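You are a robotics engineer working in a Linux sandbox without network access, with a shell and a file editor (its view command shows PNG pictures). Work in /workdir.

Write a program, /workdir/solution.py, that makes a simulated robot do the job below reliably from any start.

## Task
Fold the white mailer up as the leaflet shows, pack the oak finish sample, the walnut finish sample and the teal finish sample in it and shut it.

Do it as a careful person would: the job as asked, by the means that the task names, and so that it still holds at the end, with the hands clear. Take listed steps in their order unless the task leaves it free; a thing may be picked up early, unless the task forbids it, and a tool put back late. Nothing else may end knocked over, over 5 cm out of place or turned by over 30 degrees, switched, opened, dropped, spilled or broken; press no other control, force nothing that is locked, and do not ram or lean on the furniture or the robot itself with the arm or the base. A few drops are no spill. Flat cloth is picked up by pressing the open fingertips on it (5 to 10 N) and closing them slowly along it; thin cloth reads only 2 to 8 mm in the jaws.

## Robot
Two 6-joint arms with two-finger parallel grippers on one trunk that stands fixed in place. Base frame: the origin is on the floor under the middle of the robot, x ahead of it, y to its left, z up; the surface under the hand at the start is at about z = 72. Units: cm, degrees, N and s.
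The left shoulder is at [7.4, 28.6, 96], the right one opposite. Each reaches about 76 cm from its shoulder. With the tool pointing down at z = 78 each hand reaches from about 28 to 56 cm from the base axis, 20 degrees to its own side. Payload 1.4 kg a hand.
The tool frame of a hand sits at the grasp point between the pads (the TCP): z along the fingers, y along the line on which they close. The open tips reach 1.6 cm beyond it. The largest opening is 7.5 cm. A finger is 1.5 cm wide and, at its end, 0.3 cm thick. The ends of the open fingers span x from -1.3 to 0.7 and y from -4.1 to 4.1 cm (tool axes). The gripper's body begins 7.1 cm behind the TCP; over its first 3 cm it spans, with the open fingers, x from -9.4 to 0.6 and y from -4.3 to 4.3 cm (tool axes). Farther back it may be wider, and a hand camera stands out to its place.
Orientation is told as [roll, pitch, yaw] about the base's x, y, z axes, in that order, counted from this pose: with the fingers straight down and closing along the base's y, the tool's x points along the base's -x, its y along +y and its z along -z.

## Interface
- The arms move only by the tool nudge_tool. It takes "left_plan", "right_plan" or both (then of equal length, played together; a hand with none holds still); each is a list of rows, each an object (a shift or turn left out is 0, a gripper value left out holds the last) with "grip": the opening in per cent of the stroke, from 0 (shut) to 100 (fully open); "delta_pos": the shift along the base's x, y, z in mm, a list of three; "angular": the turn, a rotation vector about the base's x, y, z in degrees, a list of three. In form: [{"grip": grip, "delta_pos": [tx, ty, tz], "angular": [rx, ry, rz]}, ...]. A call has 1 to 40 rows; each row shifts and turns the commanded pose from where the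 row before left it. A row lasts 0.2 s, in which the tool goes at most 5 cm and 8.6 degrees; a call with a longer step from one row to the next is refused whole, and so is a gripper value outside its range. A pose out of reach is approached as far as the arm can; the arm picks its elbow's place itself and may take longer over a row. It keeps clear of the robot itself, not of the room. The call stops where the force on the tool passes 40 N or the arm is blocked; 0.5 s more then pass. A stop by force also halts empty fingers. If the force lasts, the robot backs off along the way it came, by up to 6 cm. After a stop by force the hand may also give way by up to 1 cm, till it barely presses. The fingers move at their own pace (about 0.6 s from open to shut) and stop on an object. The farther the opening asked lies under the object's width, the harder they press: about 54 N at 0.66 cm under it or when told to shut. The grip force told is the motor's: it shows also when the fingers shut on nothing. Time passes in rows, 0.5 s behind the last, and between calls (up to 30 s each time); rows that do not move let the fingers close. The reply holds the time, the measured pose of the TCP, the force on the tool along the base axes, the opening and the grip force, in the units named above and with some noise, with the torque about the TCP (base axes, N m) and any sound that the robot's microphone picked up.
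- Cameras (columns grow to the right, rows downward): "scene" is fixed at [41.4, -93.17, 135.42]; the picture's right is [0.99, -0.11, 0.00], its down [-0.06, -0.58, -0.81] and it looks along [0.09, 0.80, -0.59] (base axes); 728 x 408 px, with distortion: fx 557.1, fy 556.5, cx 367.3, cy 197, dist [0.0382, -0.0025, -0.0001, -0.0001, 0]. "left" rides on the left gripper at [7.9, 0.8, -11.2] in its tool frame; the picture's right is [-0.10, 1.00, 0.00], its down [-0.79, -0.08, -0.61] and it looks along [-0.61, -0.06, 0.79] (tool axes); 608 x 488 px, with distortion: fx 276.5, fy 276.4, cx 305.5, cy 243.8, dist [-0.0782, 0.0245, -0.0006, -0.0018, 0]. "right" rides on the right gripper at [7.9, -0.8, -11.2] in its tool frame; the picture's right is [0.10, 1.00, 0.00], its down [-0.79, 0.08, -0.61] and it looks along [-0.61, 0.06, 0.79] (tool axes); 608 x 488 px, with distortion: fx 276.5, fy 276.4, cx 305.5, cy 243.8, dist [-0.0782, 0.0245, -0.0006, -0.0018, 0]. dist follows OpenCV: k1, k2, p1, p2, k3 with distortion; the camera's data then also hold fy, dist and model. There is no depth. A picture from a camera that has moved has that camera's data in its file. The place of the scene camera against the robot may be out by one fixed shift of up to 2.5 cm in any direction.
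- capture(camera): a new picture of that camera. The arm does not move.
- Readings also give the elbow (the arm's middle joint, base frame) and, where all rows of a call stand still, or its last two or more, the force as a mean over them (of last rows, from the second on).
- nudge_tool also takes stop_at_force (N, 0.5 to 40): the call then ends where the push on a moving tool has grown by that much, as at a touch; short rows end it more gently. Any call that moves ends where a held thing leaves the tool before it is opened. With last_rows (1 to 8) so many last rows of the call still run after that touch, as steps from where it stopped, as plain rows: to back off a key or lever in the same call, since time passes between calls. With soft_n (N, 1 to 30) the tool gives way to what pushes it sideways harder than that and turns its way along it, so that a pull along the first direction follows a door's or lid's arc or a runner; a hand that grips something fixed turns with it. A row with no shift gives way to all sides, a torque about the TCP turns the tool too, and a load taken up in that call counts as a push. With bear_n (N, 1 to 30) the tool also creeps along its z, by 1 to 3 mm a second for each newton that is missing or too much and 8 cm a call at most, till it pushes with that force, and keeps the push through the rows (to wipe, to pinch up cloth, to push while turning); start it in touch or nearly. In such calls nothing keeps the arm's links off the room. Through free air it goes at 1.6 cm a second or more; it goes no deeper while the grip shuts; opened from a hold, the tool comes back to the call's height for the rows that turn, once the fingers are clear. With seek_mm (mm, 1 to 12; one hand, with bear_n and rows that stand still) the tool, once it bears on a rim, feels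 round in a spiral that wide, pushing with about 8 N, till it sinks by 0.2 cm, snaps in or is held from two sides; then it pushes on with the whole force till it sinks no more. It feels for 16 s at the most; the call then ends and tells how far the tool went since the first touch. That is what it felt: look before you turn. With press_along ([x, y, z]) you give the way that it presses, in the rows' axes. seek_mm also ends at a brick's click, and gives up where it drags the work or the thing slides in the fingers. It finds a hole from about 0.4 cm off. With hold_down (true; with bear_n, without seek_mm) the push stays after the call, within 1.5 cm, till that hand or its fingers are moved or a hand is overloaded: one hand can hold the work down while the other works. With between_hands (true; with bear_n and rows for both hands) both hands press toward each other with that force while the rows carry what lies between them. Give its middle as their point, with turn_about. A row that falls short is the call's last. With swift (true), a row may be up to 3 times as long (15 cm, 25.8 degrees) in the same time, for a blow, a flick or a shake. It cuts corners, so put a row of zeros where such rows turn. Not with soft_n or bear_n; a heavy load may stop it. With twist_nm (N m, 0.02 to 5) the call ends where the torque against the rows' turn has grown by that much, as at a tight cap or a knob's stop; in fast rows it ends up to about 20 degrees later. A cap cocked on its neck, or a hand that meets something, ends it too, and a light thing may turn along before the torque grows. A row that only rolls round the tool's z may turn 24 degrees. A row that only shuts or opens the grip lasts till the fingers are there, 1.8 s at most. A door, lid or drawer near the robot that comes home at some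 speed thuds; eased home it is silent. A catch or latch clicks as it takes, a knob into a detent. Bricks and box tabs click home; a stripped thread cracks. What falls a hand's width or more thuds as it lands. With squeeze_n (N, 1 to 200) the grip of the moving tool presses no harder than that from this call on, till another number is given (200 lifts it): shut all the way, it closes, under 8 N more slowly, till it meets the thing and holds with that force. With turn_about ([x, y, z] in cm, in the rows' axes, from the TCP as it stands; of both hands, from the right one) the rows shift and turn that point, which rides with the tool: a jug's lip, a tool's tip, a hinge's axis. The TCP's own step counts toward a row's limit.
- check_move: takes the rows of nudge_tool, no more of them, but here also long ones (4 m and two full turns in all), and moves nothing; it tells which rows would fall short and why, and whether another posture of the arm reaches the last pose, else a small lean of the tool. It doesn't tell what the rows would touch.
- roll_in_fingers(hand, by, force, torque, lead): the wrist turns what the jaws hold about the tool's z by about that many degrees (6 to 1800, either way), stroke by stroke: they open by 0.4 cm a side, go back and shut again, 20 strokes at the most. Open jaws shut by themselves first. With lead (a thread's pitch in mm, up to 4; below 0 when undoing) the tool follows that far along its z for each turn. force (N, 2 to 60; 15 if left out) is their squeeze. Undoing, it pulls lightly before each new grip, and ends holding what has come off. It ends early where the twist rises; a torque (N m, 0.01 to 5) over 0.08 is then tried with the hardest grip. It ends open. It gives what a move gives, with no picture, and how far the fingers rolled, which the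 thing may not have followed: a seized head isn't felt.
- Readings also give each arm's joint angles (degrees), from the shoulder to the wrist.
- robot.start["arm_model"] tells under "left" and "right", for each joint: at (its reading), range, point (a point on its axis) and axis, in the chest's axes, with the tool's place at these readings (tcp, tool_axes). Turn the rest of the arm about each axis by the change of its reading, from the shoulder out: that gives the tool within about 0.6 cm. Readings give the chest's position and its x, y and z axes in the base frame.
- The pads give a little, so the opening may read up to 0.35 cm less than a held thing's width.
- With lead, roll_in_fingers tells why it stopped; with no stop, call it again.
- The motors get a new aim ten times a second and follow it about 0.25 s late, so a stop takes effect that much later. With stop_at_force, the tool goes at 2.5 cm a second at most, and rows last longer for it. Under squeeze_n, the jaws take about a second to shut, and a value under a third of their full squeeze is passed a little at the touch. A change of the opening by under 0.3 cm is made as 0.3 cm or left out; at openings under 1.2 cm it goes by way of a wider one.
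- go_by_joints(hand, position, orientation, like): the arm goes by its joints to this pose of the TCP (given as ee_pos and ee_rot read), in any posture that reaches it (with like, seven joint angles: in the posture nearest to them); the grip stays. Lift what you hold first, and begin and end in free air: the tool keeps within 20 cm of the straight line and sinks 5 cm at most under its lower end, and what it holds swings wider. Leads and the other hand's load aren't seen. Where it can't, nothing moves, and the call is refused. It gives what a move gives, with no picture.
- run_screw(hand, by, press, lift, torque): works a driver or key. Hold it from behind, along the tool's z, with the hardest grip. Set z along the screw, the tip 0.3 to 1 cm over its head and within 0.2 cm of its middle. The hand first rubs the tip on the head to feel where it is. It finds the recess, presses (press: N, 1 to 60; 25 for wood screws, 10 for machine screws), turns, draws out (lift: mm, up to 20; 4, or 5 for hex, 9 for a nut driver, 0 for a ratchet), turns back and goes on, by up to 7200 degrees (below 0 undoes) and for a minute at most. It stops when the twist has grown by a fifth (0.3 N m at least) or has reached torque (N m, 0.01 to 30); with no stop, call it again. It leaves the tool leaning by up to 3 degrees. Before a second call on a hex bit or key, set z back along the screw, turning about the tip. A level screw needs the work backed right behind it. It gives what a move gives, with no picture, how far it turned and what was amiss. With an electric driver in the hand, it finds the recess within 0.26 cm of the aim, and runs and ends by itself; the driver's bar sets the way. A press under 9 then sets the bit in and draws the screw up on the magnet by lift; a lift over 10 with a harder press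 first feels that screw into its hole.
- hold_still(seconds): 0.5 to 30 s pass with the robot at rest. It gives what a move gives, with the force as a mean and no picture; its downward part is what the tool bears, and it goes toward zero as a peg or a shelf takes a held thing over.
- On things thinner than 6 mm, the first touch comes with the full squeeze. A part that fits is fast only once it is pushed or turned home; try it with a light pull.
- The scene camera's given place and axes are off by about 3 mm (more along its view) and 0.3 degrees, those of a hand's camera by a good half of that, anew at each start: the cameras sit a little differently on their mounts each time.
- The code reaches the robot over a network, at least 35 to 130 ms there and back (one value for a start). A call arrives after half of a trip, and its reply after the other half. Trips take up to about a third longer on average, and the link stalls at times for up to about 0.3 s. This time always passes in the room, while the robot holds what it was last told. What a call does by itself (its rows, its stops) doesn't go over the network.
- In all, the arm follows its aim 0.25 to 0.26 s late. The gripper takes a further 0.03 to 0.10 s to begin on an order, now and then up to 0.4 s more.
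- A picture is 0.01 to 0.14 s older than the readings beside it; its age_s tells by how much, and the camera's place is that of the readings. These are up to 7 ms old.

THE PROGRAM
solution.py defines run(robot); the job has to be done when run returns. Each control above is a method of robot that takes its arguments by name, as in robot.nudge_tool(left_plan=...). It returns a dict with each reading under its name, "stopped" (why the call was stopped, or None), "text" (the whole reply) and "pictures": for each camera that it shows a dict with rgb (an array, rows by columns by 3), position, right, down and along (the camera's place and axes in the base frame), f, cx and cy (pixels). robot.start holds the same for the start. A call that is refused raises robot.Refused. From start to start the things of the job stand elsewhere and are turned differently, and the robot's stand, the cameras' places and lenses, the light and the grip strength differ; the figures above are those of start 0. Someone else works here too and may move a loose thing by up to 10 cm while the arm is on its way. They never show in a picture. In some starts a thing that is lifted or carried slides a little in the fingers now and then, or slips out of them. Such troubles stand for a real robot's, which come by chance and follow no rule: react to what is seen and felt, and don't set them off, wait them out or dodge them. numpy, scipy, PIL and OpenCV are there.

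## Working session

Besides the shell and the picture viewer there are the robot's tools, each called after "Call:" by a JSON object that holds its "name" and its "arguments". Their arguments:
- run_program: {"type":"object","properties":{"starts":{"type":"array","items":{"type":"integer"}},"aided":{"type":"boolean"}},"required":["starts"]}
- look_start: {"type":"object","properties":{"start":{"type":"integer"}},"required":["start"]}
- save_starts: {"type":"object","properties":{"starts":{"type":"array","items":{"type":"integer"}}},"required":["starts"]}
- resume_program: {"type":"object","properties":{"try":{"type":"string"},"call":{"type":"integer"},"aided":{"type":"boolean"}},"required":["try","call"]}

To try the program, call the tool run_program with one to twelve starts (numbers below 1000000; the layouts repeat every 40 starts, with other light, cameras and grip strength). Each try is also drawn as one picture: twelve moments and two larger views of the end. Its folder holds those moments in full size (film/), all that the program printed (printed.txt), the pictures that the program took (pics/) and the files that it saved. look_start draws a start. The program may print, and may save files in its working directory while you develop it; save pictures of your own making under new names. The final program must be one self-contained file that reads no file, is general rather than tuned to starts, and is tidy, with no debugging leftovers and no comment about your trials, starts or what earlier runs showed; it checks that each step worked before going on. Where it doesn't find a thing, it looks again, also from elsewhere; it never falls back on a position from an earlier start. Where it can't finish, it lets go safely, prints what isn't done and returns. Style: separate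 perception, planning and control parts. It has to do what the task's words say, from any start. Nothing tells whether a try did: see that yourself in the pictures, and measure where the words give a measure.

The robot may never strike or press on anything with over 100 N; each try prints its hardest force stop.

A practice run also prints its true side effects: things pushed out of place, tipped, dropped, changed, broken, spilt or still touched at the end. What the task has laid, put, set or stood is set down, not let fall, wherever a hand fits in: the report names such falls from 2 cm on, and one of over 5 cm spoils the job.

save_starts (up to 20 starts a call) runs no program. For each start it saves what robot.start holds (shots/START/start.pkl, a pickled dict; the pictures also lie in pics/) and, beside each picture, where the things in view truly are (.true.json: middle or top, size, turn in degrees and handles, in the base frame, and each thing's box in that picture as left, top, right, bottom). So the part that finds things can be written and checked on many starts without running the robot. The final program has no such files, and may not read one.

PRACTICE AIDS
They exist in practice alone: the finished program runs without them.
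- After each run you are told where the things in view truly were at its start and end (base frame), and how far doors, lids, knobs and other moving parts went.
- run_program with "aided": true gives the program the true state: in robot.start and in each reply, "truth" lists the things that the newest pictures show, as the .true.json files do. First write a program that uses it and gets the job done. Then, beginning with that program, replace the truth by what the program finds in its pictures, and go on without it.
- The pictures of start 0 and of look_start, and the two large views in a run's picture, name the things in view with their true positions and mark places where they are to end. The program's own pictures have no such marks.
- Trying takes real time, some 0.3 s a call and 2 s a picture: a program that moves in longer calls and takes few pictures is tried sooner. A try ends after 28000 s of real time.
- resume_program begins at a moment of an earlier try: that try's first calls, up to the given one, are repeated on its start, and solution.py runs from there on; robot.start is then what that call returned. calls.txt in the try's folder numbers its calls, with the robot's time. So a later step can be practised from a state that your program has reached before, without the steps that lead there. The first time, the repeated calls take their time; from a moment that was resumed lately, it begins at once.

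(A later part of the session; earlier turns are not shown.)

```bash
cd /workdir && cat src/a_geometry.py src/b_models.py
```

```text
"""Fold the white mailer, pack the three finish samples in it and shut it.

Parts: geometry, models (mailer, arm), perception, control, plan.
Units: cm, degrees, N. The mailer's frame lies on the table under the middle of its
base, with x toward the lid, y to the left and z up.
"""
from collections import Counter, namedtuple
from contextlib import suppress
from functools import partial

import cv2
import numpy as np
from scipy.spatial.transform import Rotation

X, Y, Z = np.eye(3)
TABLE = 72.0
LEFT, RIGHT = 1, -1
NAME = {LEFT: "left", RIGHT: "right"}


class Trouble(Exception):
    """A step did not work out."""


# ---------------------------------------------------------------- geometry

def vec(*values):
    return np.array(values, float)


def unit(v):
    return np.asarray(v, float) / np.linalg.norm(v)


def cos_sin(angle):
    return np.cos(np.radians(angle)), np.sin(np.radians(angle))


def rot(axis, angle):
    """Rotation matrix about a unit axis."""
    c, s = cos_sin(angle)
    x, y, z = axis
    k = np.array([[0, -z, y], [z, 0, -x], [-y, x, 0]])
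    return np.eye(3) + s * k + (1 - c) * k @ k


def turned(vector):
    """Rotation matrix of a rotation vector."""
    angle = np.linalg.norm(vector)
    return rot(vector / angle, angle) if angle > 1e-9 else np.eye(3)


def turn_vector(R):
    return Rotation.from_matrix(R).as_rotvec(degrees=True)


def pose(R=np.eye(3), p=(0, 0, 0)):
    T = np.eye(4)
    T[:3, :3], T[:3, 3] = R, p
    return T


def about(point, R):
    return pose(R, point - R @ point)


def inverse(T):
    return pose(T[:3, :3].T, -T[:3, :3].T @ T[:3, 3])


def apply(T, points):
    return np.asarray(points, float) @ T[:3, :3].T + T[:3, 3]


def small_move(v):
    """Pose of three shifts and a rotation vector."""
    return pose(turned(v[3:6]), v[:3])


def on_table(place):
    """Pose of (x, y, heading) on the table."""
    return pose(rot(Z, place[2]), (place[0], place[1], TABLE))


def wrap(angle, period=360):
    return (angle + period / 2) % period - period / 2


# ---------------------------------------------------------------- models of the mailer and the samples

CARD = 0.3


class Panel:
    """A convex piece of the blank. Its crease lies `reach` from the middle of the base,
    square to `out`, the way in which the panel points while the blank is flat."""

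    def __init__(self, parent, out, reach, outline):
        self.parent, self.out, self.reach = parent, np.asarray(out, float), reach
        self.outline = corners = np.array(outline, float)
        sides = np.roll(corners, -1, 0) - corners
        lengths = np.linalg.norm(sides, axis=1)
        normals = np.c_[sides[:, 1], -sides[:, 0], np.zeros(len(sides))] / lengths[:, None]
        normals *= np.sign(((corners - corners.mean(0)) * normals[:, :2]).sum(1))[:, None]
        self.normals = np.vstack([Z, -Z, normals])
        self.offsets = np.r_[CARD, 0, (normals[:, :2] * corners).sum(1)]
        self.white = np.arange(len(self.normals)) < 2
        self.rim = np.array([[*(corner + side * t / length), z, *(side / length), 0]
                             for corner, side, length in zip(corners, sides, lengths)
                             for t in np.arange(0.3 + (length - 0.6) % 0.7 / 2, length - 0.29, 0.7)
                             for z in (0, CARD)])
        self.axis = np.cross(self.out, Z)

    def mark_crease(self, out, reach):
        """Creases are white like the faces; cut edges are brown."""
        self.white |= (self.normals @ out > 0.999) & (abs(self.offsets - reach) < 0.01)


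def make_panels():
    def rect(x0, x1, y0, y1):
        return [(x0, y0), (x1, y0), (x1, y1), (x0, y1)]

    tuck = [(23.12, 8.35), (26.9, 8.35), (28.15, 7.8), (28.75, 7.0), (28.97, 6.1)]
    ear = [(11.87, 9.49), (11.7, 12.3), (10.28, 14.8), (6.4, 14.8), (5.95, 14.5), (5.9, 9.49)]
    inner = [(-5.33, 17.0), (5.33, 17.0), (5.08, 23.36), (-5.08, 23.36)]
    wing = [(22.48, 8.75), (20.45, 14.37), (17.05, 14.37), (15.33, 13.27), (14.0, 12.1),
            (12.82, 10.55), (12.42, 8.75)]
    panels = {"base": Panel(None, X, 0, rect(-5.65, 5.65, -9.83, 9.83)),
              "front wall": Panel("base", -X, 5.65, rect(-12.13, -5.65, -9.49, 9.49)),
              "back wall": Panel("base", X, 5.65, rect(5.65, 12.12, -9.49, 9.49)),
              "lid": Panel("back wall", X, 12.12, rect(12.12, 23.12, -8.75, 8.75)),
              "tuck": Panel("lid", X, 23.12, tuck + [(x, -y) for x, y in tuck[::-1]])}
    for s, side in NAME.items():
        for name, parent, reach, outline in (
                ("front ear", "front wall", 9.49, [(-x, y) for x, y in ear]),
                ("back ear", "back wall", 9.49, ear),
                ("outer wall", "base", 9.83, rect(-5.79, 5.79, 9.83, 16.33)),
                ("wall top", f"{side} outer wall", 16.33, rect(-5.35, 5.35, 16.33, 17.0)),
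                ("inner wall", f"{side} wall top", 17.0, inner),
                ("wing", "lid", 8.75, wing)):
            panels[f"{side} {name}"] = Panel(parent, s * Y, reach, [(x, s * y) for x, y in outline])
    for panel in panels.values():
        if panel.parent:
            panel.mark_crease(-panel.out, -panel.reach)
            panels[panel.parent].mark_crease(panel.out, panel.reach)
    return panels


PANELS = make_panels()


def panel_poses(angles):
    """Where each panel has gone from the flat blank (crease angles: 0 flat, 90 shut)."""
    poses = {"base": np.eye(4)}
    for name, panel in PANELS.items():
        if panel.parent:
            crease = panel.out * panel.reach + CARD / 2 * Z
            poses[name] = poses[panel.parent] @ about(crease, rot(panel.axis, angles[name]))
    return poses


SAMPLES = ("oak", "walnut", "teal")
SAMPLE = vec(8.0, 5.2, 1.6)
LABEL, LABEL_OFFSET = vec(5.0, 1.45), 1.17
BOARD = 1.4


# ---------------------------------------------------------------- model of an arm

TIP = vec(0, 0, 1.6)


def block(xs, ys, zs):
    return np.array([(x, y, z) for x in xs for y in ys for z in zs], float)


def hand_shapes(opening):
    """Convex parts of a gripper, in the tool's frame."""
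    fingers = [np.vstack([block((front, 0.65), (s * opening / 2, s * (opening / 2 + thick)), [z])
                          for z, front, thick in ((1.6, -0.6, 0.25), (-3.5, -5.2, 1.45), (-6.9, -6.5, 2.35))])
               for s in (1, -1)]
    return fingers + [block((-9.6, 0.6), (-4.6, 4.6), (-6.3, -10)), block((-7.4, -1.3), (-3, 3), (-10, -25))]


class Arm:
    """Kinematics of one arm, as its motors read it and as it truly stands.

    `error` holds what sets the two apart: six joint offsets, the shift and tilt of the
    arm's foot, and the shift and turn of the hand camera on its mount."""

    JOINTS = [0, 1, 3, 4, 5, 6]
    STIFFNESS = vec(80, 80, 80, 12, 10, 10)         # N m per radian, of the servos
    FLEX = vec(0, 0.03, 0.08, 0.5, 0.3, 0)          # degrees per N m, behind the motors
    MASSES = (1.3, 0.85, 0.46, 0.36, 0.55)          # kg, from the upper arm to the hand
    ERROR = np.r_[np.zeros(10), -0.7, np.zeros(7)]
    SPREAD = vec(0.8, 0.5, 0.5, 2.8, 2.5, 2.5, 1.2, 0.4, 0.3, 0.25, 0.3, 0.05,
                 0.2, 0.2, 0.2, 0.15, 0.15, 0.15)

    def __init__(self, model, chest):
        self.zero = np.array(model["at"])[self.JOINTS]
        self.limits = np.array(model["range"])[self.JOINTS]
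        self.points = np.array(model["point"])[self.JOINTS] + chest
        self.axes = [unit(model["axis"][j]) for j in self.JOINTS]
        axes = Rotation.from_matrix(np.array(model["tool_axes"]).T).as_matrix()
        self.tool = pose(axes, np.array(model["tcp"]) + chest)

    def chain(self, joints):
        """Pose of the tool, with a point on each joint's axis and these axes."""
        T, points, axes = np.eye(4), [], []
        for point, axis, angle in zip(self.points, self.axes, joints - self.zero):
            points.append(apply(T, point))
            axes.append(T[:3, :3] @ axis)
            T = T @ about(point, rot(axis, angle))
        return T @ self.tool, np.array(points), np.array(axes)

    def solve(self, goal, joints):
        for _ in range(30):
            T, points, axes = self.chain(joints)
            miss = np.r_[goal[:3, 3] - T[:3, 3], 0.35 * turn_vector(goal[:3, :3] @ T[:3, :3].T)]
            if np.linalg.norm(miss) < 0.005:
                break
            J = np.vstack([np.cross(axes, T[:3, 3] - points).T, 20 * axes.T])
            step = np.degrees(np.linalg.solve(J.T @ J + 0.5 * np.eye(6), J.T @ miss))
            joints = np.clip(joints + step * min(1, 25 / abs(step).max()), *self.limits.T)
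        return joints

    def torques(self, joints, force, point):
        _, points, axes = self.chain(joints)
        return np.cross(axes, point - points) @ force / 100

    def sag(self, joints):
        T, points, axes = self.chain(joints)
        centres = [*(points[1:-1] + points[2:]) / 2, apply(T, (-3, 0, -10))]
        return self.FLEX * sum(-0.0981 * mass * np.cross(axes, centre - points)[:, 2] * (np.arange(6) <= link)
                               for link, (mass, centre) in enumerate(zip(self.MASSES, centres), 1))

    def foot(self, error):
        middle = pose(p=self.points[0])
        return middle @ small_move(error[6:12]) @ inverse(middle)

    def true_tool(self, joints, error):
        return self.foot(error) @ self.chain(joints + error[:6])[0]

    def aim(self, goal, force, point, joints, error):
        """The pose to command so that the tool truly stands at `goal` and presses with
        `force` at `point`; also the joint readings there. Where the arm would be stretched
        too far, the wrist leans toward the shoulder."""
        inward = unit(np.cross(Z, self.points[0] - point))
        for lean in range(0, 60, 3):
            leant = inverse(self.foot(error)) @ about(point, rot(inward, lean)) @ goal
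            true = self.solve(leant, joints + error[:6])
            if abs(self.chain(true)[0] - leant).max() < 0.02 and true[2] - error[2] > 32 and true[3] - error[3] < 82:
                break
        else:
            raise Trouble("a pose is out of reach")
        torques = self.torques(true, force, point)
        joints = true - error[:6] - self.sag(true) + self.FLEX * torques
        return self.chain(joints + np.degrees(torques / self.STIFFNESS))[0], joints
```

```bash
cd /workdir && cat src/d_control.py
```

```text
# ---------------------------------------------------------------- control

DOWN = np.diag([-1.0, 1, -1])
WORLD = np.eye(4)


def tilted(yaw=0, to_x=0, to_y=0):
    """Fingers down and turned by `yaw`; the wrist then leans toward +x and +y."""
    return turned(vec(-to_y, to_x, 0)) @ rot(Z, yaw) @ DOWN


def leaning(angle, way, yaw):
    """The wrist leans by `angle` toward the compass direction `way`, from which `yaw` counts."""
    c, s = cos_sin(way)
    return tilted(way + yaw, angle * c, angle * s)


class Target(namedtuple("Target", "pose opening force point")):
    """Where a tool should truly be, how far open, and with what force it presses on `point`."""

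    def moved(self, T):
        return Target(T @ self.pose, self.opening, T[:3, :3] @ self.force, apply(T, self.point))

    def shifted(self, shift):
        return self.moved(pose(p=shift))

    def drawn_back(self, distance):
        return self.shifted(-distance * self.pose[:3, 2])

    def pressing(self, force):
        return self._replace(force=force + np.zeros(3))

    def opened(self, opening):
        return self._replace(opening=opening)


def spot_at(spot, point, attitude, opening=0):
    """Target that puts a spot of the tool at `point`."""
    return Target(pose(attitude, point - attitude @ spot), opening, np.zeros(3), np.array(point, float))


def tip_at(point, attitude, opening=0, finger=(0, 0, 0)):
    """Target that puts the fingertips at `point`, or the one that lies toward `finger`."""
    return spot_at(TIP + np.sign(attitude[:, 1] @ finger) * opening / 2 * Y, point, attitude, opening)


class Hands:
    """Moves the tools to true poses, given in the mailer's frame unless another is named."""

    def __init__(self, robot, tracker):
        self.robot, self.tracker, self.reply = robot, tracker, robot.start
        self.command = {s: self.read_pose(s) for s in NAME}
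        self.grip = {s: self.opening(s) for s in NAME}
        self.target = {s: self.stance(s, WORLD) for s in NAME}
        self.unsure = set(NAME)
        self.heard = ""

    @property
    def frame(self):
        return on_table(self.tracker.place)

    def read_pose(self, s):
        turn = Rotation.from_euler("xyz", self.reply[f"{NAME[s]}_ee_rot"], degrees=True)
        return pose(turn.as_matrix() @ DOWN, self.reply[f"{NAME[s]}_ee_pos"])

    def read_joints(self, s):
        return np.array(self.reply[f"{NAME[s]}_joint angles"], float)[Arm.JOINTS]

    def opening(self, s):
        return self.reply[f"{NAME[s]}_opening"]

    def flex(self, s):
        """How far the load bends each joint behind its motor."""
        arm, joints = self.tracker.arms[s], self.read_joints(s)
        return -arm.FLEX * arm.STIFFNESS * np.radians(arm.solve(self.command[s], joints) - joints)

    def tool(self, s, frame=None):
        """Where the tool truly is."""
        arm, joints = self.tracker.arms[s], self.read_joints(s)
        true = arm.true_tool(joints + arm.sag(joints) + self.flex(s), self.tracker.error(s))
        return inverse(self.frame if frame is None else frame) @ true

    def tip(self, s, frame=None):
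        return apply(self.tool(s, frame), TIP)

    def stance(self, s, frame=None):
        """A target at which the tool stays where it is, without a load."""
        tool = self.tool(s, frame)
        return Target(tool, self.grip[s], np.zeros(3), tool[:3, 3])

    def aimed(self, s):
        """The tool's last target."""
        return self.target[s].moved(inverse(self.frame))

    def move(self, paths, step=3.5, turn=8, wait=0, frame=None, **options):
        """Plays a target or a list of them for each hand, at most `step` cm and `turn` degrees a row."""
        frame = self.frame if frame is None else frame
        paths = {s: [target.moved(frame) for target in (path if isinstance(path, list) else [path])]
                 for s, path in paths.items()}
        self.target.update({s: path[-1] for s, path in paths.items()})
        self.heard = ""
        for _ in range(3):
            if self.play(self.rows(paths, step, turn, wait), options):
                return
            paths = {s: [target] for s, target in self.target.items()}
        raise Trouble("a move was cut short again and again")

    def rows(self, paths, step, turn, wait):
        rows, joints = {s: [] for s in paths}, {s: self.read_joints(s) for s in paths}
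        for i in range(max(map(len, paths.values()))):
            legs = {}
            for s, path in paths.items():
                goal, opening, force, point = path[min(i, len(path) - 1)]
                command, joints[s] = self.tracker.arms[s].aim(goal, force, point, joints[s], self.tracker.error(s))
                legs[s] = (command[:3, 3] - self.command[s][:3, 3],
                           turn_vector(command[:3, :3] @ self.command[s][:3, :3].T), self.grip[s], opening)
                self.command[s], self.grip[s] = command, opening
            count = int(np.ceil(max(max(np.linalg.norm(shift) / step, np.linalg.norm(spin) / turn, 1)
                                    for shift, spin, _, _ in legs.values())))
            for s, (shift, spin, before, after) in legs.items():
                notches = max(1, min(count, int(abs(after - before) / 0.4)))
                grips = before + (after - before) * np.ceil(np.arange(1, count + 1) * notches / count) / notches
                rows[s] += [{"delta_pos": (shift * 10 / count).tolist(), "angular": (spin / count).tolist(),
                             "grip": float(np.clip(grip / 0.075, 0, 100))} for grip in grips]
        return {s: plan + [{"delta_pos": [0, 0, 0]}] * wait for s, plan in rows.items()}

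    def play(self, rows, options):
        """Returns False if the call ended only because something left the jaws."""
        for first in range(0, max(map(len, rows.values())), 40):
            plans = {f"{NAME[s]}_plan": plan[first:first + 40] for s, plan in rows.items()}
            self.reply = self.robot.nudge_tool(**plans, **options)
            text, stopped = self.reply["text"], self.reply["stopped"]
            self.heard += text
            if stopped or "short by" in text:
                for s in NAME if stopped else rows:
                    self.command[s] = self.read_pose(s)
                    self.unsure.add(s)
                if "left the tool" in text:
                    return False
                raise Trouble(stopped or "a pose was out of reach")
        return True

    def settle(self, s):
        """At rest in free air a tool reads its command, which a stop leaves uncertain."""
        if s in self.unsure and np.linalg.norm((self.read_pose(s) - self.command[s])[:3, 3]) > 0.35:
            self.command[s] = self.read_pose(s)
        self.unsure.discard(s)

    def dwell(self, seconds):
        self.reply = self.robot.hold_still(seconds=seconds)

    def unwind(self, s, target):
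        """Goes to a target by the joints' own way, which never crosses the end of a range."""
        arm, error = self.tracker.arms[s], self.tracker.error(s)
        goal = target.moved(self.frame)
        end = arm.aim(goal.pose, goal.force, goal.point, arm.zero, error)[1]
        tools = [arm.true_tool(joints, error) for joints in np.linspace(self.read_joints(s), end, 6)[1:-1]]
        self.move({s: [Target(T, goal.opening, goal.force, T[:3, 3]) for T in tools] + [goal]}, frame=WORLD, wait=1)

    def press(self, s, target, force):
        """Comes down gently on a spot and bears on it."""
        self.move({s: [target.shifted(6 * Z), target.shifted(1.5 * Z)]})
        self.move({s: [target, target.pressing(-force * Z)]}, step=0.7)

    def hover(self, s, target, height):
        """Touches down at a spot and rises till the fingertips are just `height` over it."""
        for _ in range(3):
            self.move({s: [target.shifted(Z), target.pressing(-3 * Z)]}, step=0.7, turn=3, wait=1, squeeze_n=200)
            wanted = self.tip(s)[2] + height
            lift = wanted - apply(target.pose, TIP)[2]
            for _ in range(5):
                self.move({s: target.shifted(lift * Z)}, step=0.5, wait=1)
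                short = wanted - self.tip(s)[2]
                if short < 0.12:
                    break
                lift += min(short, 0.35)
            if short > -0.17:
                return

    def swing(self, s, arc, start, end, target_at, forces, stride, behind=0.4, step=1.5):
        """Pushes a flap round its crease, with a force between `forces` that follows how far
        the fingertip has got. Returns the angle reached."""
        angle, force, outward = start, forces[0], 0
        for _ in range(16):
            goal = min(angle + stride, end)
            push = force * arc.normal((angle + goal) / 2)
            self.move({s: target_at(goal).shifted(outward * arc.along(goal)).pressing(push)}, step=step)
            reached, radius = arc.polar(self.tip(s), behind)
            stalled = force >= forces[1] and reached < angle + 2
            force = np.clip(force + 1.2 * np.radians(goal - reached) * radius, 0, forces[1])
            outward = np.clip(outward + 0.6 * (arc.polar(target_at(reached).point)[1] - radius), -1.5, 1.5)
            angle = reached
            if angle >= end - 3 or stalled:
                break
        return angle


class Eyes:
    """Takes pictures with the hand cameras and keeps the tracker up to date."""

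    def __init__(self, robot, tracker, hands):
        self.robot, self.tracker, self.hands = robot, tracker, hands

    def picture(self, s):
        """A view without the hands in it, the arm's joints and the camera's pose."""
        view = View(self.robot.capture(camera=NAME[s])["pictures"][NAME[s]])
        joints = self.tracker.joints_of(s, view, self.hands.read_joints(s)) + self.hands.flex(s)
        camera = self.tracker.camera(s, joints, self.tracker.error(s))
        for hand in NAME:
            tool = self.hands.tool(hand, camera)
            for shape in hand_shapes(self.hands.opening(hand)):
                view.hide(apply(tool, shape))
        return view, joints, camera

    def look(self, s, loose=None, others=(), shift=12, turn=30):
        """Finds the mailer near where it is thought to be, else within `shift` and `turn`.
        `loose` gives the spreads of the creases to be measured; one with a wide spread may stand
        anywhere. `others` are sets of angles that it may have in place of those expected."""
        tracker, loose = self.tracker, loose or {}
        view, joints, camera = self.picture(s)

        def better(best, place, angles, margin):
            fit = tracker.fit(s, view, joints, place, angles, loose)
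            return fit if fit and (not best or fit.score > best.score + margin) else best

        best, guesses = None, [{**tracker.angles, **other} for other in ({}, *others)]
        for angles in guesses:
            best = better(best, tracker.place, angles, 5)
        covariance = tracker.covariance.copy()
        if not best or best.share() < 0.72:
            tracker.expect(tracker.place, shift, turn)
            for angles in guesses:
                for place in tracker.search(view, camera, angles, shift, turn)[:3]:
                    best = better(best, place, angles, 15)
        for name in [name for name in loose if loose[name] >= 8 and best]:
            angle = tracker.scan(view, best.base, best.angles, name, range(0, 103, 3))
            if abs(angle - best.angles[name]) > 4:
                best = better(best, best.state[:3], {**best.angles, name: angle}, 3)
        tracker.covariance = covariance
        if not best or best.share() < 0.6 or best.score < 25:
            return None
        tracker.accept(best)
        return best

    def samples(self, s, plane, span):
        """The samples whose tops lie in a plane of the robot's frame."""
        view, _, camera = self.picture(s)
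        return find_samples(view, inverse(camera) @ plane, span)
```

```bash
cd /workdir && cat src/e_plan.py
```

```text
# ---------------------------------------------------------------- planning

ramp = np.interp
ATTEMPTS = 4
AJAR = [{"lid": angle, "tuck": 150 - angle / 1.5} for angle in (82, 74, 66)]
SQUARE = 87.8      # angle of the front and the back wall that leaves a side wall most room


class Arc(namedtuple("Arc", "centre out up")):
    """The circle on which a flap turns: it points along `out` when flat, along `up` at 90 degrees."""

    def along(self, angle):
        c, s = cos_sin(angle)
        return c * self.out + s * self.up

    def normal(self, angle):
        return self.along(angle + 90)

    def point(self, angle, radius, behind=0):
        return self.centre + radius * self.along(angle) - behind * self.normal(angle)

    def polar(self, point, behind=0):
        out, up = (point - self.centre) @ self.out, (point - self.centre) @ self.up
        radius = np.hypot(out, up)
        return wrap(np.degrees(np.arctan2(up, out) + behind / radius) - 100) + 100, radius


def front_wall_arc(y):
    return Arc(vec(-5.65, y, 0.15), -X, Z)


def back_wall_arc(y):
    return Arc(vec(5.65, y, 0.15), X, Z)


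def footprint(angles):
    """Points of the mailer's outline that are low enough to meet the sample board."""
    poses = panel_poses(angles)
    points = np.vstack([apply(poses[name], panel.rim[::6, :3]) for name, panel in PANELS.items()])
    return points[points[:, 2] < 3.5]


def room(points, places, samples):
    """Least distance between points of the mailer, at any of these places, and the sample board."""
    points = np.vstack([apply(on_table(place), points) for place in places])
    gaps = [np.linalg.norm(np.maximum(abs(apply(inverse(on_table(sample)), points))[:, :2] - SAMPLE[:2] / 2, 0),
                           axis=1).min() for sample in samples]
    return min(gaps) - 2.4


def best_site(wish, room_at):
    """The spot nearest to `wish` that leaves room enough."""
    spots = [vec(x, y) for x in np.arange(-3, 3.1, 1.5) for y in np.arange(0, 26, 1.0)]
    spots.sort(key=lambda spot: np.hypot(1.5 * spot[0], spot[1]))
    return next((wish + spot for spot in spots if room_at(wish + spot) > 1), None)


def plan_stroke(place, goal, samples):
    """Where one two-handed stroke should take the flat blank on its way to `goal`."""
    points = footprint({name: 0 for name in PANELS})
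    rest = wrap(goal[2] - place[2] + 60) - 60
    heading = place[2] + rest / np.ceil(abs(rest) / 66 + 1e-6)
    if abs(place[0] - goal[0]) < 6.5 and abs(place[1] - goal[1] - 4) < 13:
        site = best_site(goal[:2], lambda xy: room(points, np.linspace(place, (*xy, heading), 8)[1:], samples))
        if site is not None and site[1] < max(place[1], goal[1]) + 12:
            return np.r_[site, heading]
    site = best_site(goal[:2], lambda xy: room(points, np.linspace((*xy, place[2]), (*xy, heading), 6), samples))
    return np.r_[goal[:2] if site is None else site, place[2]]


def doubts(angles, locked):
    """After a mishap: the creases to measure anew, and other ways in which the mailer may be folded."""
    if len(locked) == 2:
        loose = {"lid": 8, "tuck": 10, "left wing": 10, "right wing": 10}
        return loose, AJAR + [{"lid": lid, "tuck": 62} for lid in (0, 25, 50)] + [{"lid": 90, "tuck": 90}]
    loose = {"front wall": 8, "back wall": 8, "lid": 3}
    if min(angles["front wall"], angles["back wall"]) < 70:
        return loose, [{"back wall": back, "front wall": front} for back, front in ((0, 0), (63, 10), (63, 83), (80, 83))]
    s = RIGHT if locked else LEFT
    flap = [f"{NAME[s]} {part}" for part in ("outer wall", "wall top", "inner wall")]
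    loose.update({f"{side} {end} ear": 10 for side in NAME.values() for end in ("front", "back")})
    loose.update(dict.fromkeys(flap, 7))
    return loose, [dict(zip(flap, curl)) for curl in ((0, 0, 0), (45, 0, 0), (45, 15, 25), (48, 35, 60))]


def level_hand(s, swing, lean=65):
    """Lying nearly level, from the side and by `swing` from the front."""
    return rot(Z, s * swing) @ tilted(0, 0, s * lean)


def palm(s, opening, height=7.4):
    """Astride a side wall and leaning to the front, so that the gripper's body bears on its top."""
    return spot_at(vec(0.6, 0, -7.1), vec(-3.8, s * 9.35, height), tilted(0, -47, 0), opening)


def overview(s):
    return tip_at(vec(-7, s * 12, 19), tilted(-s * 15, -3, s * 10), 7.5)
```

```bash
cd /workdir && sed -n 1,360p src/f_job.py
```

```text
Stage = namedtuple("Stage", "text steps done")


class Job:
    """The steps of the job. Each ends by looking whether it worked, and may be begun anew."""

    def __init__(self, robot):
        self.tracker = Tracker(robot.start)
        self.hands = Hands(robot, self.tracker)
        self.eyes = Eyes(robot, self.tracker, self.hands)
        self.samples = {}
        self.packed = []
        self.locked = set()
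        self.holder = None

    # ---- looking

    def see(self, s, viewpoints=(), frame=None, **options):
        """Looks at the mailer from where the hand is or from each viewpoint, till it is found."""
        for viewpoint in viewpoints or [None]:
            if viewpoint:
                self.hands.move({s: viewpoint}, wait=1, frame=frame)
                self.hands.settle(s)
            fit = self.eyes.look(s, **options)
            if fit:
                return fit
        raise Trouble("the mailer was not found")

    def folded(self, angles, shift=0.4, turn=2):
        """Notes what the last moves should have done."""
        self.tracker.expect(self.tracker.place, shift, turn)
        self.tracker.angles.update(angles)

    def require(self, name, least, most=180):
        if not least <= self.tracker.angles[name] <= most:
            raise Trouble(f"the {name} stands at {self.tracker.angles[name]:.0f} degrees")

    def withdraw(self):
        """Lets go of everything and takes both hands up and clear."""
        hands = self.hands
        for s in sorted(NAME, key=lambda s: s == self.holder):
            for _ in range(3):
                with suppress(Trouble):
                    if hands.tip(s)[2] < 15 or hands.opening(s) < 3:
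                        self.let_go(s)
                    x, y, z = hands.tip(s)
                    behind = x > -3 and self.tracker.angles["back wall"] > 20 and abs(y) < 18
                    here = hands.stance(s)
                    raised = here.shifted(max((27 if behind else 17) - z, 0) * Z)
                    hands.move({s: [raised, raised.shifted(min(-5 - x, 0) * X + s * max(10 - s * y, 0) * Y)]})
                    hands.unwind(s, overview(s))
                    hands.settle(s)
                    break

    def recover(self):
        """Finds out anew where the mailer is and how it is folded."""
        self.withdraw()
        loose, others = doubts(self.tracker.angles, self.locked)
        self.folded({}, 1, 4)
        found = [s for s in NAME if self.eyes.look(s, loose, others, shift=15, turn=60)]
        if not found:
            self.see(LEFT, [overview(LEFT).shifted((-3, y, 8)) for y in (0, 12)], loose=loose, others=others, shift=25, turn=180)

    def survey(self):
        """Finds the blank and the samples; the varied views also tell the arms' errors."""
        hands, tracker = self.hands, self.tracker
        tracker.expect(np.r_[apply(hands.tool(LEFT, WORLD), (-13, 8, 0))[:2], 0], 3, 10)
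        try:
            self.see(LEFT, shift=26, turn=180)
        except Trouble:
            self.see(LEFT, [tip_at(vec(30, y, 102), tilted(), 7.5) for y in (12, 28, 42)], WORLD, shift=30, turn=180)
        middle = on_table(np.r_[np.clip(tracker.place[:2], (38, 5), (45, 20)), 0])
        for x, y, z, yaw, to_x, to_y in ((-8, 10, 20, 0, 0, 8), (-6, 13, 14, 10, 0, 42),
                                         (-2, 14, 19, -65, 0, 15), (-9, 11, 21, -10, -15, 0)):
            hands.move({s: tip_at(vec(x, s * y, z), tilted(s * yaw, to_x, s * to_y), 7.5) for s in NAME},
                       wait=1, frame=middle)
            for s in NAME:
                hands.settle(s)
                self.eyes.look(s)
        self.find_samples(SAMPLES)

    def find_samples(self, names):
        """Looks over the table's right part till these samples are found."""
        plane, missing = pose(p=(42, -18, TABLE + BOARD + SAMPLE[2])), set(names)
        for x, y, yaw in ((33, -20, 0), (33, -10, 0), (33, -30, 0), (27, -22, 0), (40, -28, 40), (38, -14, -25)):
            self.hands.move({RIGHT: tip_at(vec(x, y, 95), tilted(yaw), 7.5)}, wait=1, frame=WORLD)
            self.hands.settle(RIGHT)
            for name, place in self.eyes.samples(RIGHT, plane, 32).items():
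                self.samples[name] = place + (*plane[:2, 3], 0)
                missing.discard(name)
            if not missing:
                return
        raise Trouble(f"the {' and the '.join(sorted(missing))} sample was not found")

    # ---- the flat blank

    def turn_blank(self):
        """Slides the blank so that its front wall faces the right arm and its lid the left."""
        if self.tracker.angles["back wall"] > 30:
            return
        for _ in range(7):
            place = self.tracker.place
            end = plan_stroke(place, vec(41, 11, 80), self.samples.values())
            if abs(wrap(place[2] - 80)) < 7 and np.linalg.norm(end[:2] - place[:2]) < 2.2:
                return
            self.stroke(place, end)
        raise Trouble("the blank does not follow the fingers")

    def stroke(self, start, end):
        """Drags the blank with a fingertip of each hand."""
        hands, load = self.hands, 9
        offset = np.clip(vec(41, 14) - start[:2], -4, 4) * (abs(end[2] - start[2]) < 1)
        spots = {s: [np.r_[place[:2] + offset, TABLE + CARD]
                     + rot(Z, place[2] - (start[2] + end[2]) / 2) @ Y * s * (10.5 - 0.4 * np.linalg.norm(offset))
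                     for place in np.linspace(start, end, 9)] for s in NAME}
        paths = {s: [tip_at(spot, tilted(0, 0, s * 12)) for spot in spots[s]] for s in NAME}
        pulls = {s: [load * (0.4 * unit(way) - Z) for way in np.gradient(spots[s], axis=0) + 1e-6] for s in NAME}
        hands.move({s: [paths[s][0].shifted(z * Z) for z in (8, 1.5)] for s in NAME}, frame=WORLD)
        hands.move({s: [paths[s][0], paths[s][0].pressing(-load * Z)] for s in NAME}, step=0.8, frame=WORLD)
        hands.move({s: [target.pressing(pull) for target, pull in zip(paths[s], pulls[s])] for s in NAME},
                   step=2, wait=1, frame=WORLD)
        for _ in range(3):
            lags = {s: (spots[s][-1] - hands.tip(s, WORLD)) * (1, 1, 0) for s in NAME}
            if max(map(np.linalg.norm, lags.values())) < 0.5:
                break
            hands.move({s: hands.target[s].shifted(1.2 * lags[s]) for s in NAME}, step=1, wait=1, frame=WORLD)
        hands.move({s: [paths[s][-1].pressing(-load * Z), paths[s][-1].shifted(1.5 * Z)] for s in NAME},
                   step=2.5, frame=WORLD)
        self.tracker.expect(end, 1.5, 5)
        self.see_blank()

    def see_blank(self):
        middle = on_table(np.r_[np.clip(self.tracker.place[:2], (36, 5), (45, 20)), 0])
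        self.hands.move({s: overview(s) for s in NAME}, wait=1, frame=middle)
        if not [s for s in NAME if self.eyes.look(s)]:
            self.see(LEFT, [overview(LEFT).shifted((-3, y, 8)) for y in (0, 12)], middle, shift=25, turn=180)

    # ---- front and back wall

    def stand_back_wall(self):
        """The back wall is held down while the rest of the blank is turned over it; tipped
        back, the blank is left with its back wall standing and its front wall raised a little."""
        hands, arc = self.hands, Arc(vec(5.65, -3.5, 0.15), -X, Z)
        if self.tracker.angles["back wall"] > 30:
            return

        def left(point, lean):
            return tip_at(point, leaning(lean, ramp(lean, (15, 50), (-4, 5)), -90))

        def right(point, lean):
            return tip_at(point, leaning(lean, 170, 90))

        def under(a):
            point = arc.point(a, ramp(a, (5, 30, 80, 120), (16.3, 15.7, 11.6, 10.3)), 0.4)
            return right(np.maximum(point, (-99, -99, 0.9)), ramp(a, (5, 60, 100, 140), (42, 50, 45, 40)))

        def inside(a):
            point = arc.point(a, ramp(a, (0, 50, 90), (4.65, 11, 13)), -0.15) * (1, 0, 1)
            return left(point, ramp(a, (0, 40, 90), (22, 25, 50)))

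        hold = left(vec(10.3, 0, 0.45), 55)
        hands.move({LEFT: hold.shifted(8 * Z), RIGHT: self.pad(arc.point(0, 19) + 7 * Z)})
        hands.press(LEFT, hold, 12)
        self.lift_edge(arc)
        hands.move({RIGHT: [right(vec(-14, -3.5, 14), 10), right(vec(-15, -3.5, 3), 35),
                            right(vec(-13.5, -3.5, 0.7), 42), right(vec(-10.7, -3.5, 0.9), 42)]}, step=2.5)
        hands.move({RIGHT: [under(a) for a in range(8, 80, 7)]}, step=2.5)
        hands.swing(RIGHT, arc, 76, 134, under, (3, 5), 12, step=2.5)
        hands.dwell(6)
        hands.move({RIGHT: [under(a) for a in range(124, 66, -7)]}, step=2.5)
        hands.move({LEFT: [hold, left(vec(10.5, 0, 4), 55), inside(90)]}, step=2)
        angles = range(75, 0, -7)
        hands.move({LEFT: [inside(a) for a in angles], RIGHT: [under(max(a - 9, 0)) for a in angles]}, step=1.5)
        hold = left(vec(1, 0, 0.35), 22)
        hands.move({LEFT: [hold, hold.pressing(-18 * Z)]}, step=0.7)
        self.holder = LEFT
        self.folded({"back wall": 63, "front wall": 10}, 1, 3)

    @staticmethod
    def pad(point):
        return tip_at(point, tilted(-103, -9, 5), 7.5, -X)

    def lift_edge(self, arc):
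        """Pushes a pad against the blank's front edge and takes the edge up by friction."""
        hands, length, top = self.hands, 17.78, 42
        hold = hands.aimed(LEFT)
        for force in (7.5, 6.5, 8.5, 7, 6, 8):
            def edge(a, push=force):
                return self.pad(arc.point(a, length) - 0.15 * Z).pressing(arc.normal(a) - push * arc.along(a))

            beside = self.pad(arc.point(0, length + 1.3) - 0.15 * Z)
            hands.move({RIGHT: [beside.shifted(3.5 * Z), beside.shifted(1.3 * Z)]})
            hands.move({RIGHT: beside.shifted(-0.7 * Z)}, step=0.7)
            hands.move({RIGHT: edge(0).pressing(force * X - 5 * Z), LEFT: hold.pressing(hold.force - 0.2 * force * X)},
                       step=1)
            hands.move({RIGHT: [edge(a) for a in np.arange(6.4, top + 1, 4.5)]}, step=1.5)
            finger = apply(hands.tool(RIGHT), apply(inverse(beside.pose), beside.point))
            hands.move({RIGHT: edge(top, -3), LEFT: hold}, step=1.5)
            if arc.polar(finger)[1] > length - 1.3:
                return
            hands.move({RIGHT: beside.shifted(12 * Z)})
        raise Trouble("the blank's edge does not come up")

    def fold_front_wall(self):
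        hands, arc = self.hands, front_wall_arc(-3.5)

        def push(a):
            attitude = leaning(ramp(a, (30, 60, 110, 140), (42, 30, 32, 38)), 170, 90)
            return tip_at(arc.point(a, ramp(a, (30, 140), (5.2, 4.7)), 0.4), attitude)

        if self.tracker.angles["front wall"] >= 74:
            return
        if self.holder:
            for s in (RIGHT, LEFT):
                self.eyes.look(s, {"back wall": 7, "front wall": 5})
        else:
            hold = tip_at(vec(1, 0, 0.35), leaning(22, -4, -90))
            hands.move({LEFT: [tip_at(vec(-6, 6, 17), tilted(-70, 0, 10)), hold.shifted((-3, 0, 11))],
                        RIGHT: tip_at(vec(-17, -5, 12), tilted(-60, -15, 0))})
            hands.move({LEFT: [hold.shifted((-1.5, 0, 5)), hold.shifted(1.5 * Z)]})
            hands.move({LEFT: [hold, hold.pressing(-18 * Z)]}, step=0.7)
            self.holder = LEFT
            low = leaning(42, 170, 90)
            hands.move({RIGHT: [tip_at(vec(x, -3.5, z), low) for x, z in ((-15, 3), (-13.5, 0.5), (-10.7, 0.6))]}, step=2.5)
        hands.swing(RIGHT, arc, 20, 148, push, (5.5, 8.5), 16)
        hands.dwell(15)
        hands.move({RIGHT: [push(a) for a in range(140, 69, -10)]
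                    + [tip_at(vec(-11, -3.5, 6), leaning(35, 170, 90)), self.front_view()]}, step=2.5, wait=1)
        self.folded({"front wall": 83})
        self.see(RIGHT, loose={"back wall": 8, "front wall": 8}, others=[{"back wall": 0, "front wall": 0}])
        self.require("front wall", 74)

    @staticmethod
    def front_view():
        return tip_at(vec(-15, -2, 17), tilted(-20, -10, 0), 7.5)

    def fold_back_wall(self):
        """The right hand stops the mailer at the foot of its front wall."""
        hands, arc = self.hands, back_wall_arc(0)

        def push(a):
            return tip_at(arc.point(a, 7.2, 0.4), leaning(ramp(a, (60, 140), (55, 25)), 5, -90))

        if self.tracker.angles["back wall"] >= 74 and not self.holder:
            return
        stop = tip_at(vec(-6.2, 0, 0.7), leaning(50, 170, 90))
        hands.move({RIGHT: [self.front_view(), stop.shifted((-5, 0, 4)), stop.shifted((-2.3, 0, 0.3))]})
        hands.move({RIGHT: stop}, step=1.5)
        if self.holder:
            hold = hands.aimed(LEFT).pressing(0)
            hands.move({LEFT: [hold, hold.shifted((1, 0, 3)), hold.shifted((3, 0, 12))]}, step=2.5)
            self.holder = None
        else:
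            hands.move({LEFT: tip_at(vec(-2, 6, 26), tilted(-70, 5, 20))})
        hands.move({LEFT: [tip_at(vec(8, 0, 24), tilted(-80, 15, 22)), tip_at(vec(21, 0, 24), tilted(-80, 25, 25)),
                           tip_at(vec(20, 0, 14), tilted(-82, 42, 15)), tip_at(vec(14, 0, 7.5), leaning(55, 5, -90))]},
                   step=4.5)
        hands.swing(LEFT, arc, 58, 148, push, (2.5, 5), 16)
        hands.dwell(20)
        hands.move({LEFT: [push(a) for a in range(140, 65, -10)] + [tip_at(vec(13, 0, 8), leaning(45, 5, -90))]},
                   step=2.5)
        hands.move({RIGHT: [stop.shifted((-3, 0, 1.3)), self.front_view()]}, step=2.5, wait=1)
        self.folded({"back wall": 81}, 0.8, 3)
        self.see(RIGHT, loose={"back wall": 8, "front wall": 3, "lid": 2})
        self.require("back wall", 72)

    # ---- holding and carrying

    def hold_front_wall(self):
        """The left hand takes the front wall, turns the mailer to face the robot and holds it down."""
        hands, lean = self.hands, self.tracker.angles["front wall"] - 90
        hands.move({RIGHT: tip_at(vec(32, -24, 94), tilted(), 7.5)}, frame=WORLD)
        over_lid = [tip_at(vec(16, 0, 26), tilted(-80, 20, 25)), tip_at(vec(-2, 0, 26), tilted(-85, 0, 25))]
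        hands.move({LEFT: over_lid * int(hands.tip(LEFT)[0] > 5) + [tip_at(vec(-7, 8, 17), tilted(-90, -6, 22), 5)]})
        upright = tip_at(vec(-5.65, 5, 3.7), tilted(-90, 0, 25))
        grip = upright.moved(about(front_wall_arc(5).centre, rot(Y, lean)))
        hands.move({LEFT: [grip.drawn_back(5).opened(5), grip.opened(5)]}, step=2.5)
        hands.move({LEFT: grip}, wait=3, squeeze_n=25)
        self.holder = LEFT
        points = np.vstack([footprint(self.tracker.angles), block((-2, 2), [-26.5], [0])])
        site = best_site(vec(39.5, 11), lambda xy: room(points, [(*xy, h) for h in (0, 15, 30)], self.samples.values()))
        self.carry(LEFT, upright, np.r_[site, 0])
        hands.move({LEFT: upright.moved(about(front_wall_arc(5).centre, rot(Y, -1))).pressing(-12 * Z)}, step=1)
        self.folded({"front wall": 88, "back wall": 78}, 1, 4)
        self.see(RIGHT, [overview(RIGHT)], loose={"back wall": 8, "front wall": 3, "lid": 2})
        self.require_place(site)

    def require_place(self, site):
        x, y, heading = self.tracker.place
        if np.linalg.norm(site - (x, y)) > 3 or abs(wrap(heading)) > 10:
            raise Trouble("the mailer has slipped in the fingers")

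    def hold_side_wall(self, s, grip):
        """Takes a locked side wall from above and holds the mailer down by it."""
        hands, astride = self.hands, grip.opened(3.5)
        hands.move({s: [astride.drawn_back(2).shifted((-3, s * 4, 13 - apply(grip.pose, TIP)[2])),
                        astride.drawn_back(2).shifted((9 - apply(grip.pose, TIP)[2]) * Z), astride]}, step=2.5)
        hands.move({s: grip}, wait=4, squeeze_n=30)
        hands.move({s: grip.pressing(-10 * Z)}, step=1, turn=3, wait=1)
        self.holder = s
        self.folded({})
        self.see(-s, [overview(-s)], loose={"lid": 2})
        if hands.opening(s) < 0.5:
            raise Trouble(f"the fingers have missed the {NAME[s]} wall")

    def carry(self, s, grip, end):
        """Slides the mailer to another place by a wall that the hand holds."""
        start = self.tracker.place
        places = [start + (end - start) * vec(min(1, 1.5 * t), min(1, 1.5 * t), t) for t in np.linspace(0, 1, 13)]
        self.hands.move({s: [grip.pressing(-1.5 * Z).moved(on_table(place)) for place in places]},
                        step=1.5, turn=5, wait=2, frame=WORLD)
        self.tracker.expect(end, 0.5, 2)

    def let_go(self, s):
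        """Takes the load off a hand that holds a wall, opens it and lifts it off."""
        hands = self.hands
        here = hands.stance(s)
        hands.move({s: here}, step=1, turn=3, wait=1)
        hands.move({s: here.opened(3)}, wait=2, squeeze_n=200)
        hands.move({s: here.opened(3).drawn_back(3).shifted(3 * Z)}, step=2.5)
        if self.holder == s:
            self.holder = None

    # ---- side walls

    def fold_ear(self, s, end, beyond=150):
        """Swings an ear in beyond square; `end` is 1 for the back wall's, -1 for the front wall's."""
        hands, back = self.hands, end > 0
        name = f"{NAME[s]} {'back' if back else 'front'} ear"
        wall = self.tracker.angles["back wall" if back else "front wall"]
        arc = Arc(vec(end * (5.65 + 2.5 * cos_sin(wall)[0]), s * 9.49, 0), s * Y, -end * X)

        offset = 0.25 if back else 0.7

        def push(a, behind=offset):
            if back:
                attitude = leaning(57, s * ramp(a, (0, 45, 90, 140), (85, 92, 112, 128)), -s * 90)
                return tip_at(arc.point(a, 4, behind) + ramp(a, (30, 100), (1.5, 3.1)) * Z, attitude)
            return tip_at(arc.point(a, 4, behind) + 2.8 * Z, tilted(-s * 75, -10, s * 37))

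        angle = self.tracker.angles[name]
        start = push(angle, 2.2)
        hands.move({s: [start.shifted((-2, s * 6, 6)), start.shifted((0, s * 4.5, 1.5)), start]})
        hands.swing(s, arc, angle, beyond, push, (1.2, 3), 25, behind=offset)
        hands.dwell(4)
        hands.move({s: [tip_at(arc.point(a, 4, 0.9) + 3.1 * Z, push(max(a, 90)).pose[:3, :3]) for a in (125, 100, 75, 60)]
                    + [tip_at(vec(0, s * 18, 9), push(90).pose[:3, :3])]}, step=2.5)
        self.folded({name: 0.58 * beyond})

    def fold_ears(self, s):
        """An ear that rests short of square jams the side wall. The right back ear is first
        folded less far, as the right hand is to take it together with the front ear."""
        early = s == RIGHT and not self.locked
        if not self.holder:
            self.hold_side_wall(-s, palm(-s, 0, 7.6))
        ears = {1: f"{NAME[s]} back ear", -1: f"{NAME[s]} front ear"}
        for attempt in range(4):
            due = [end for end, ear in ears.items() if self.tracker.angles[ear] < (62 if early and end > 0 else 79)]
            if not due:
                return
```

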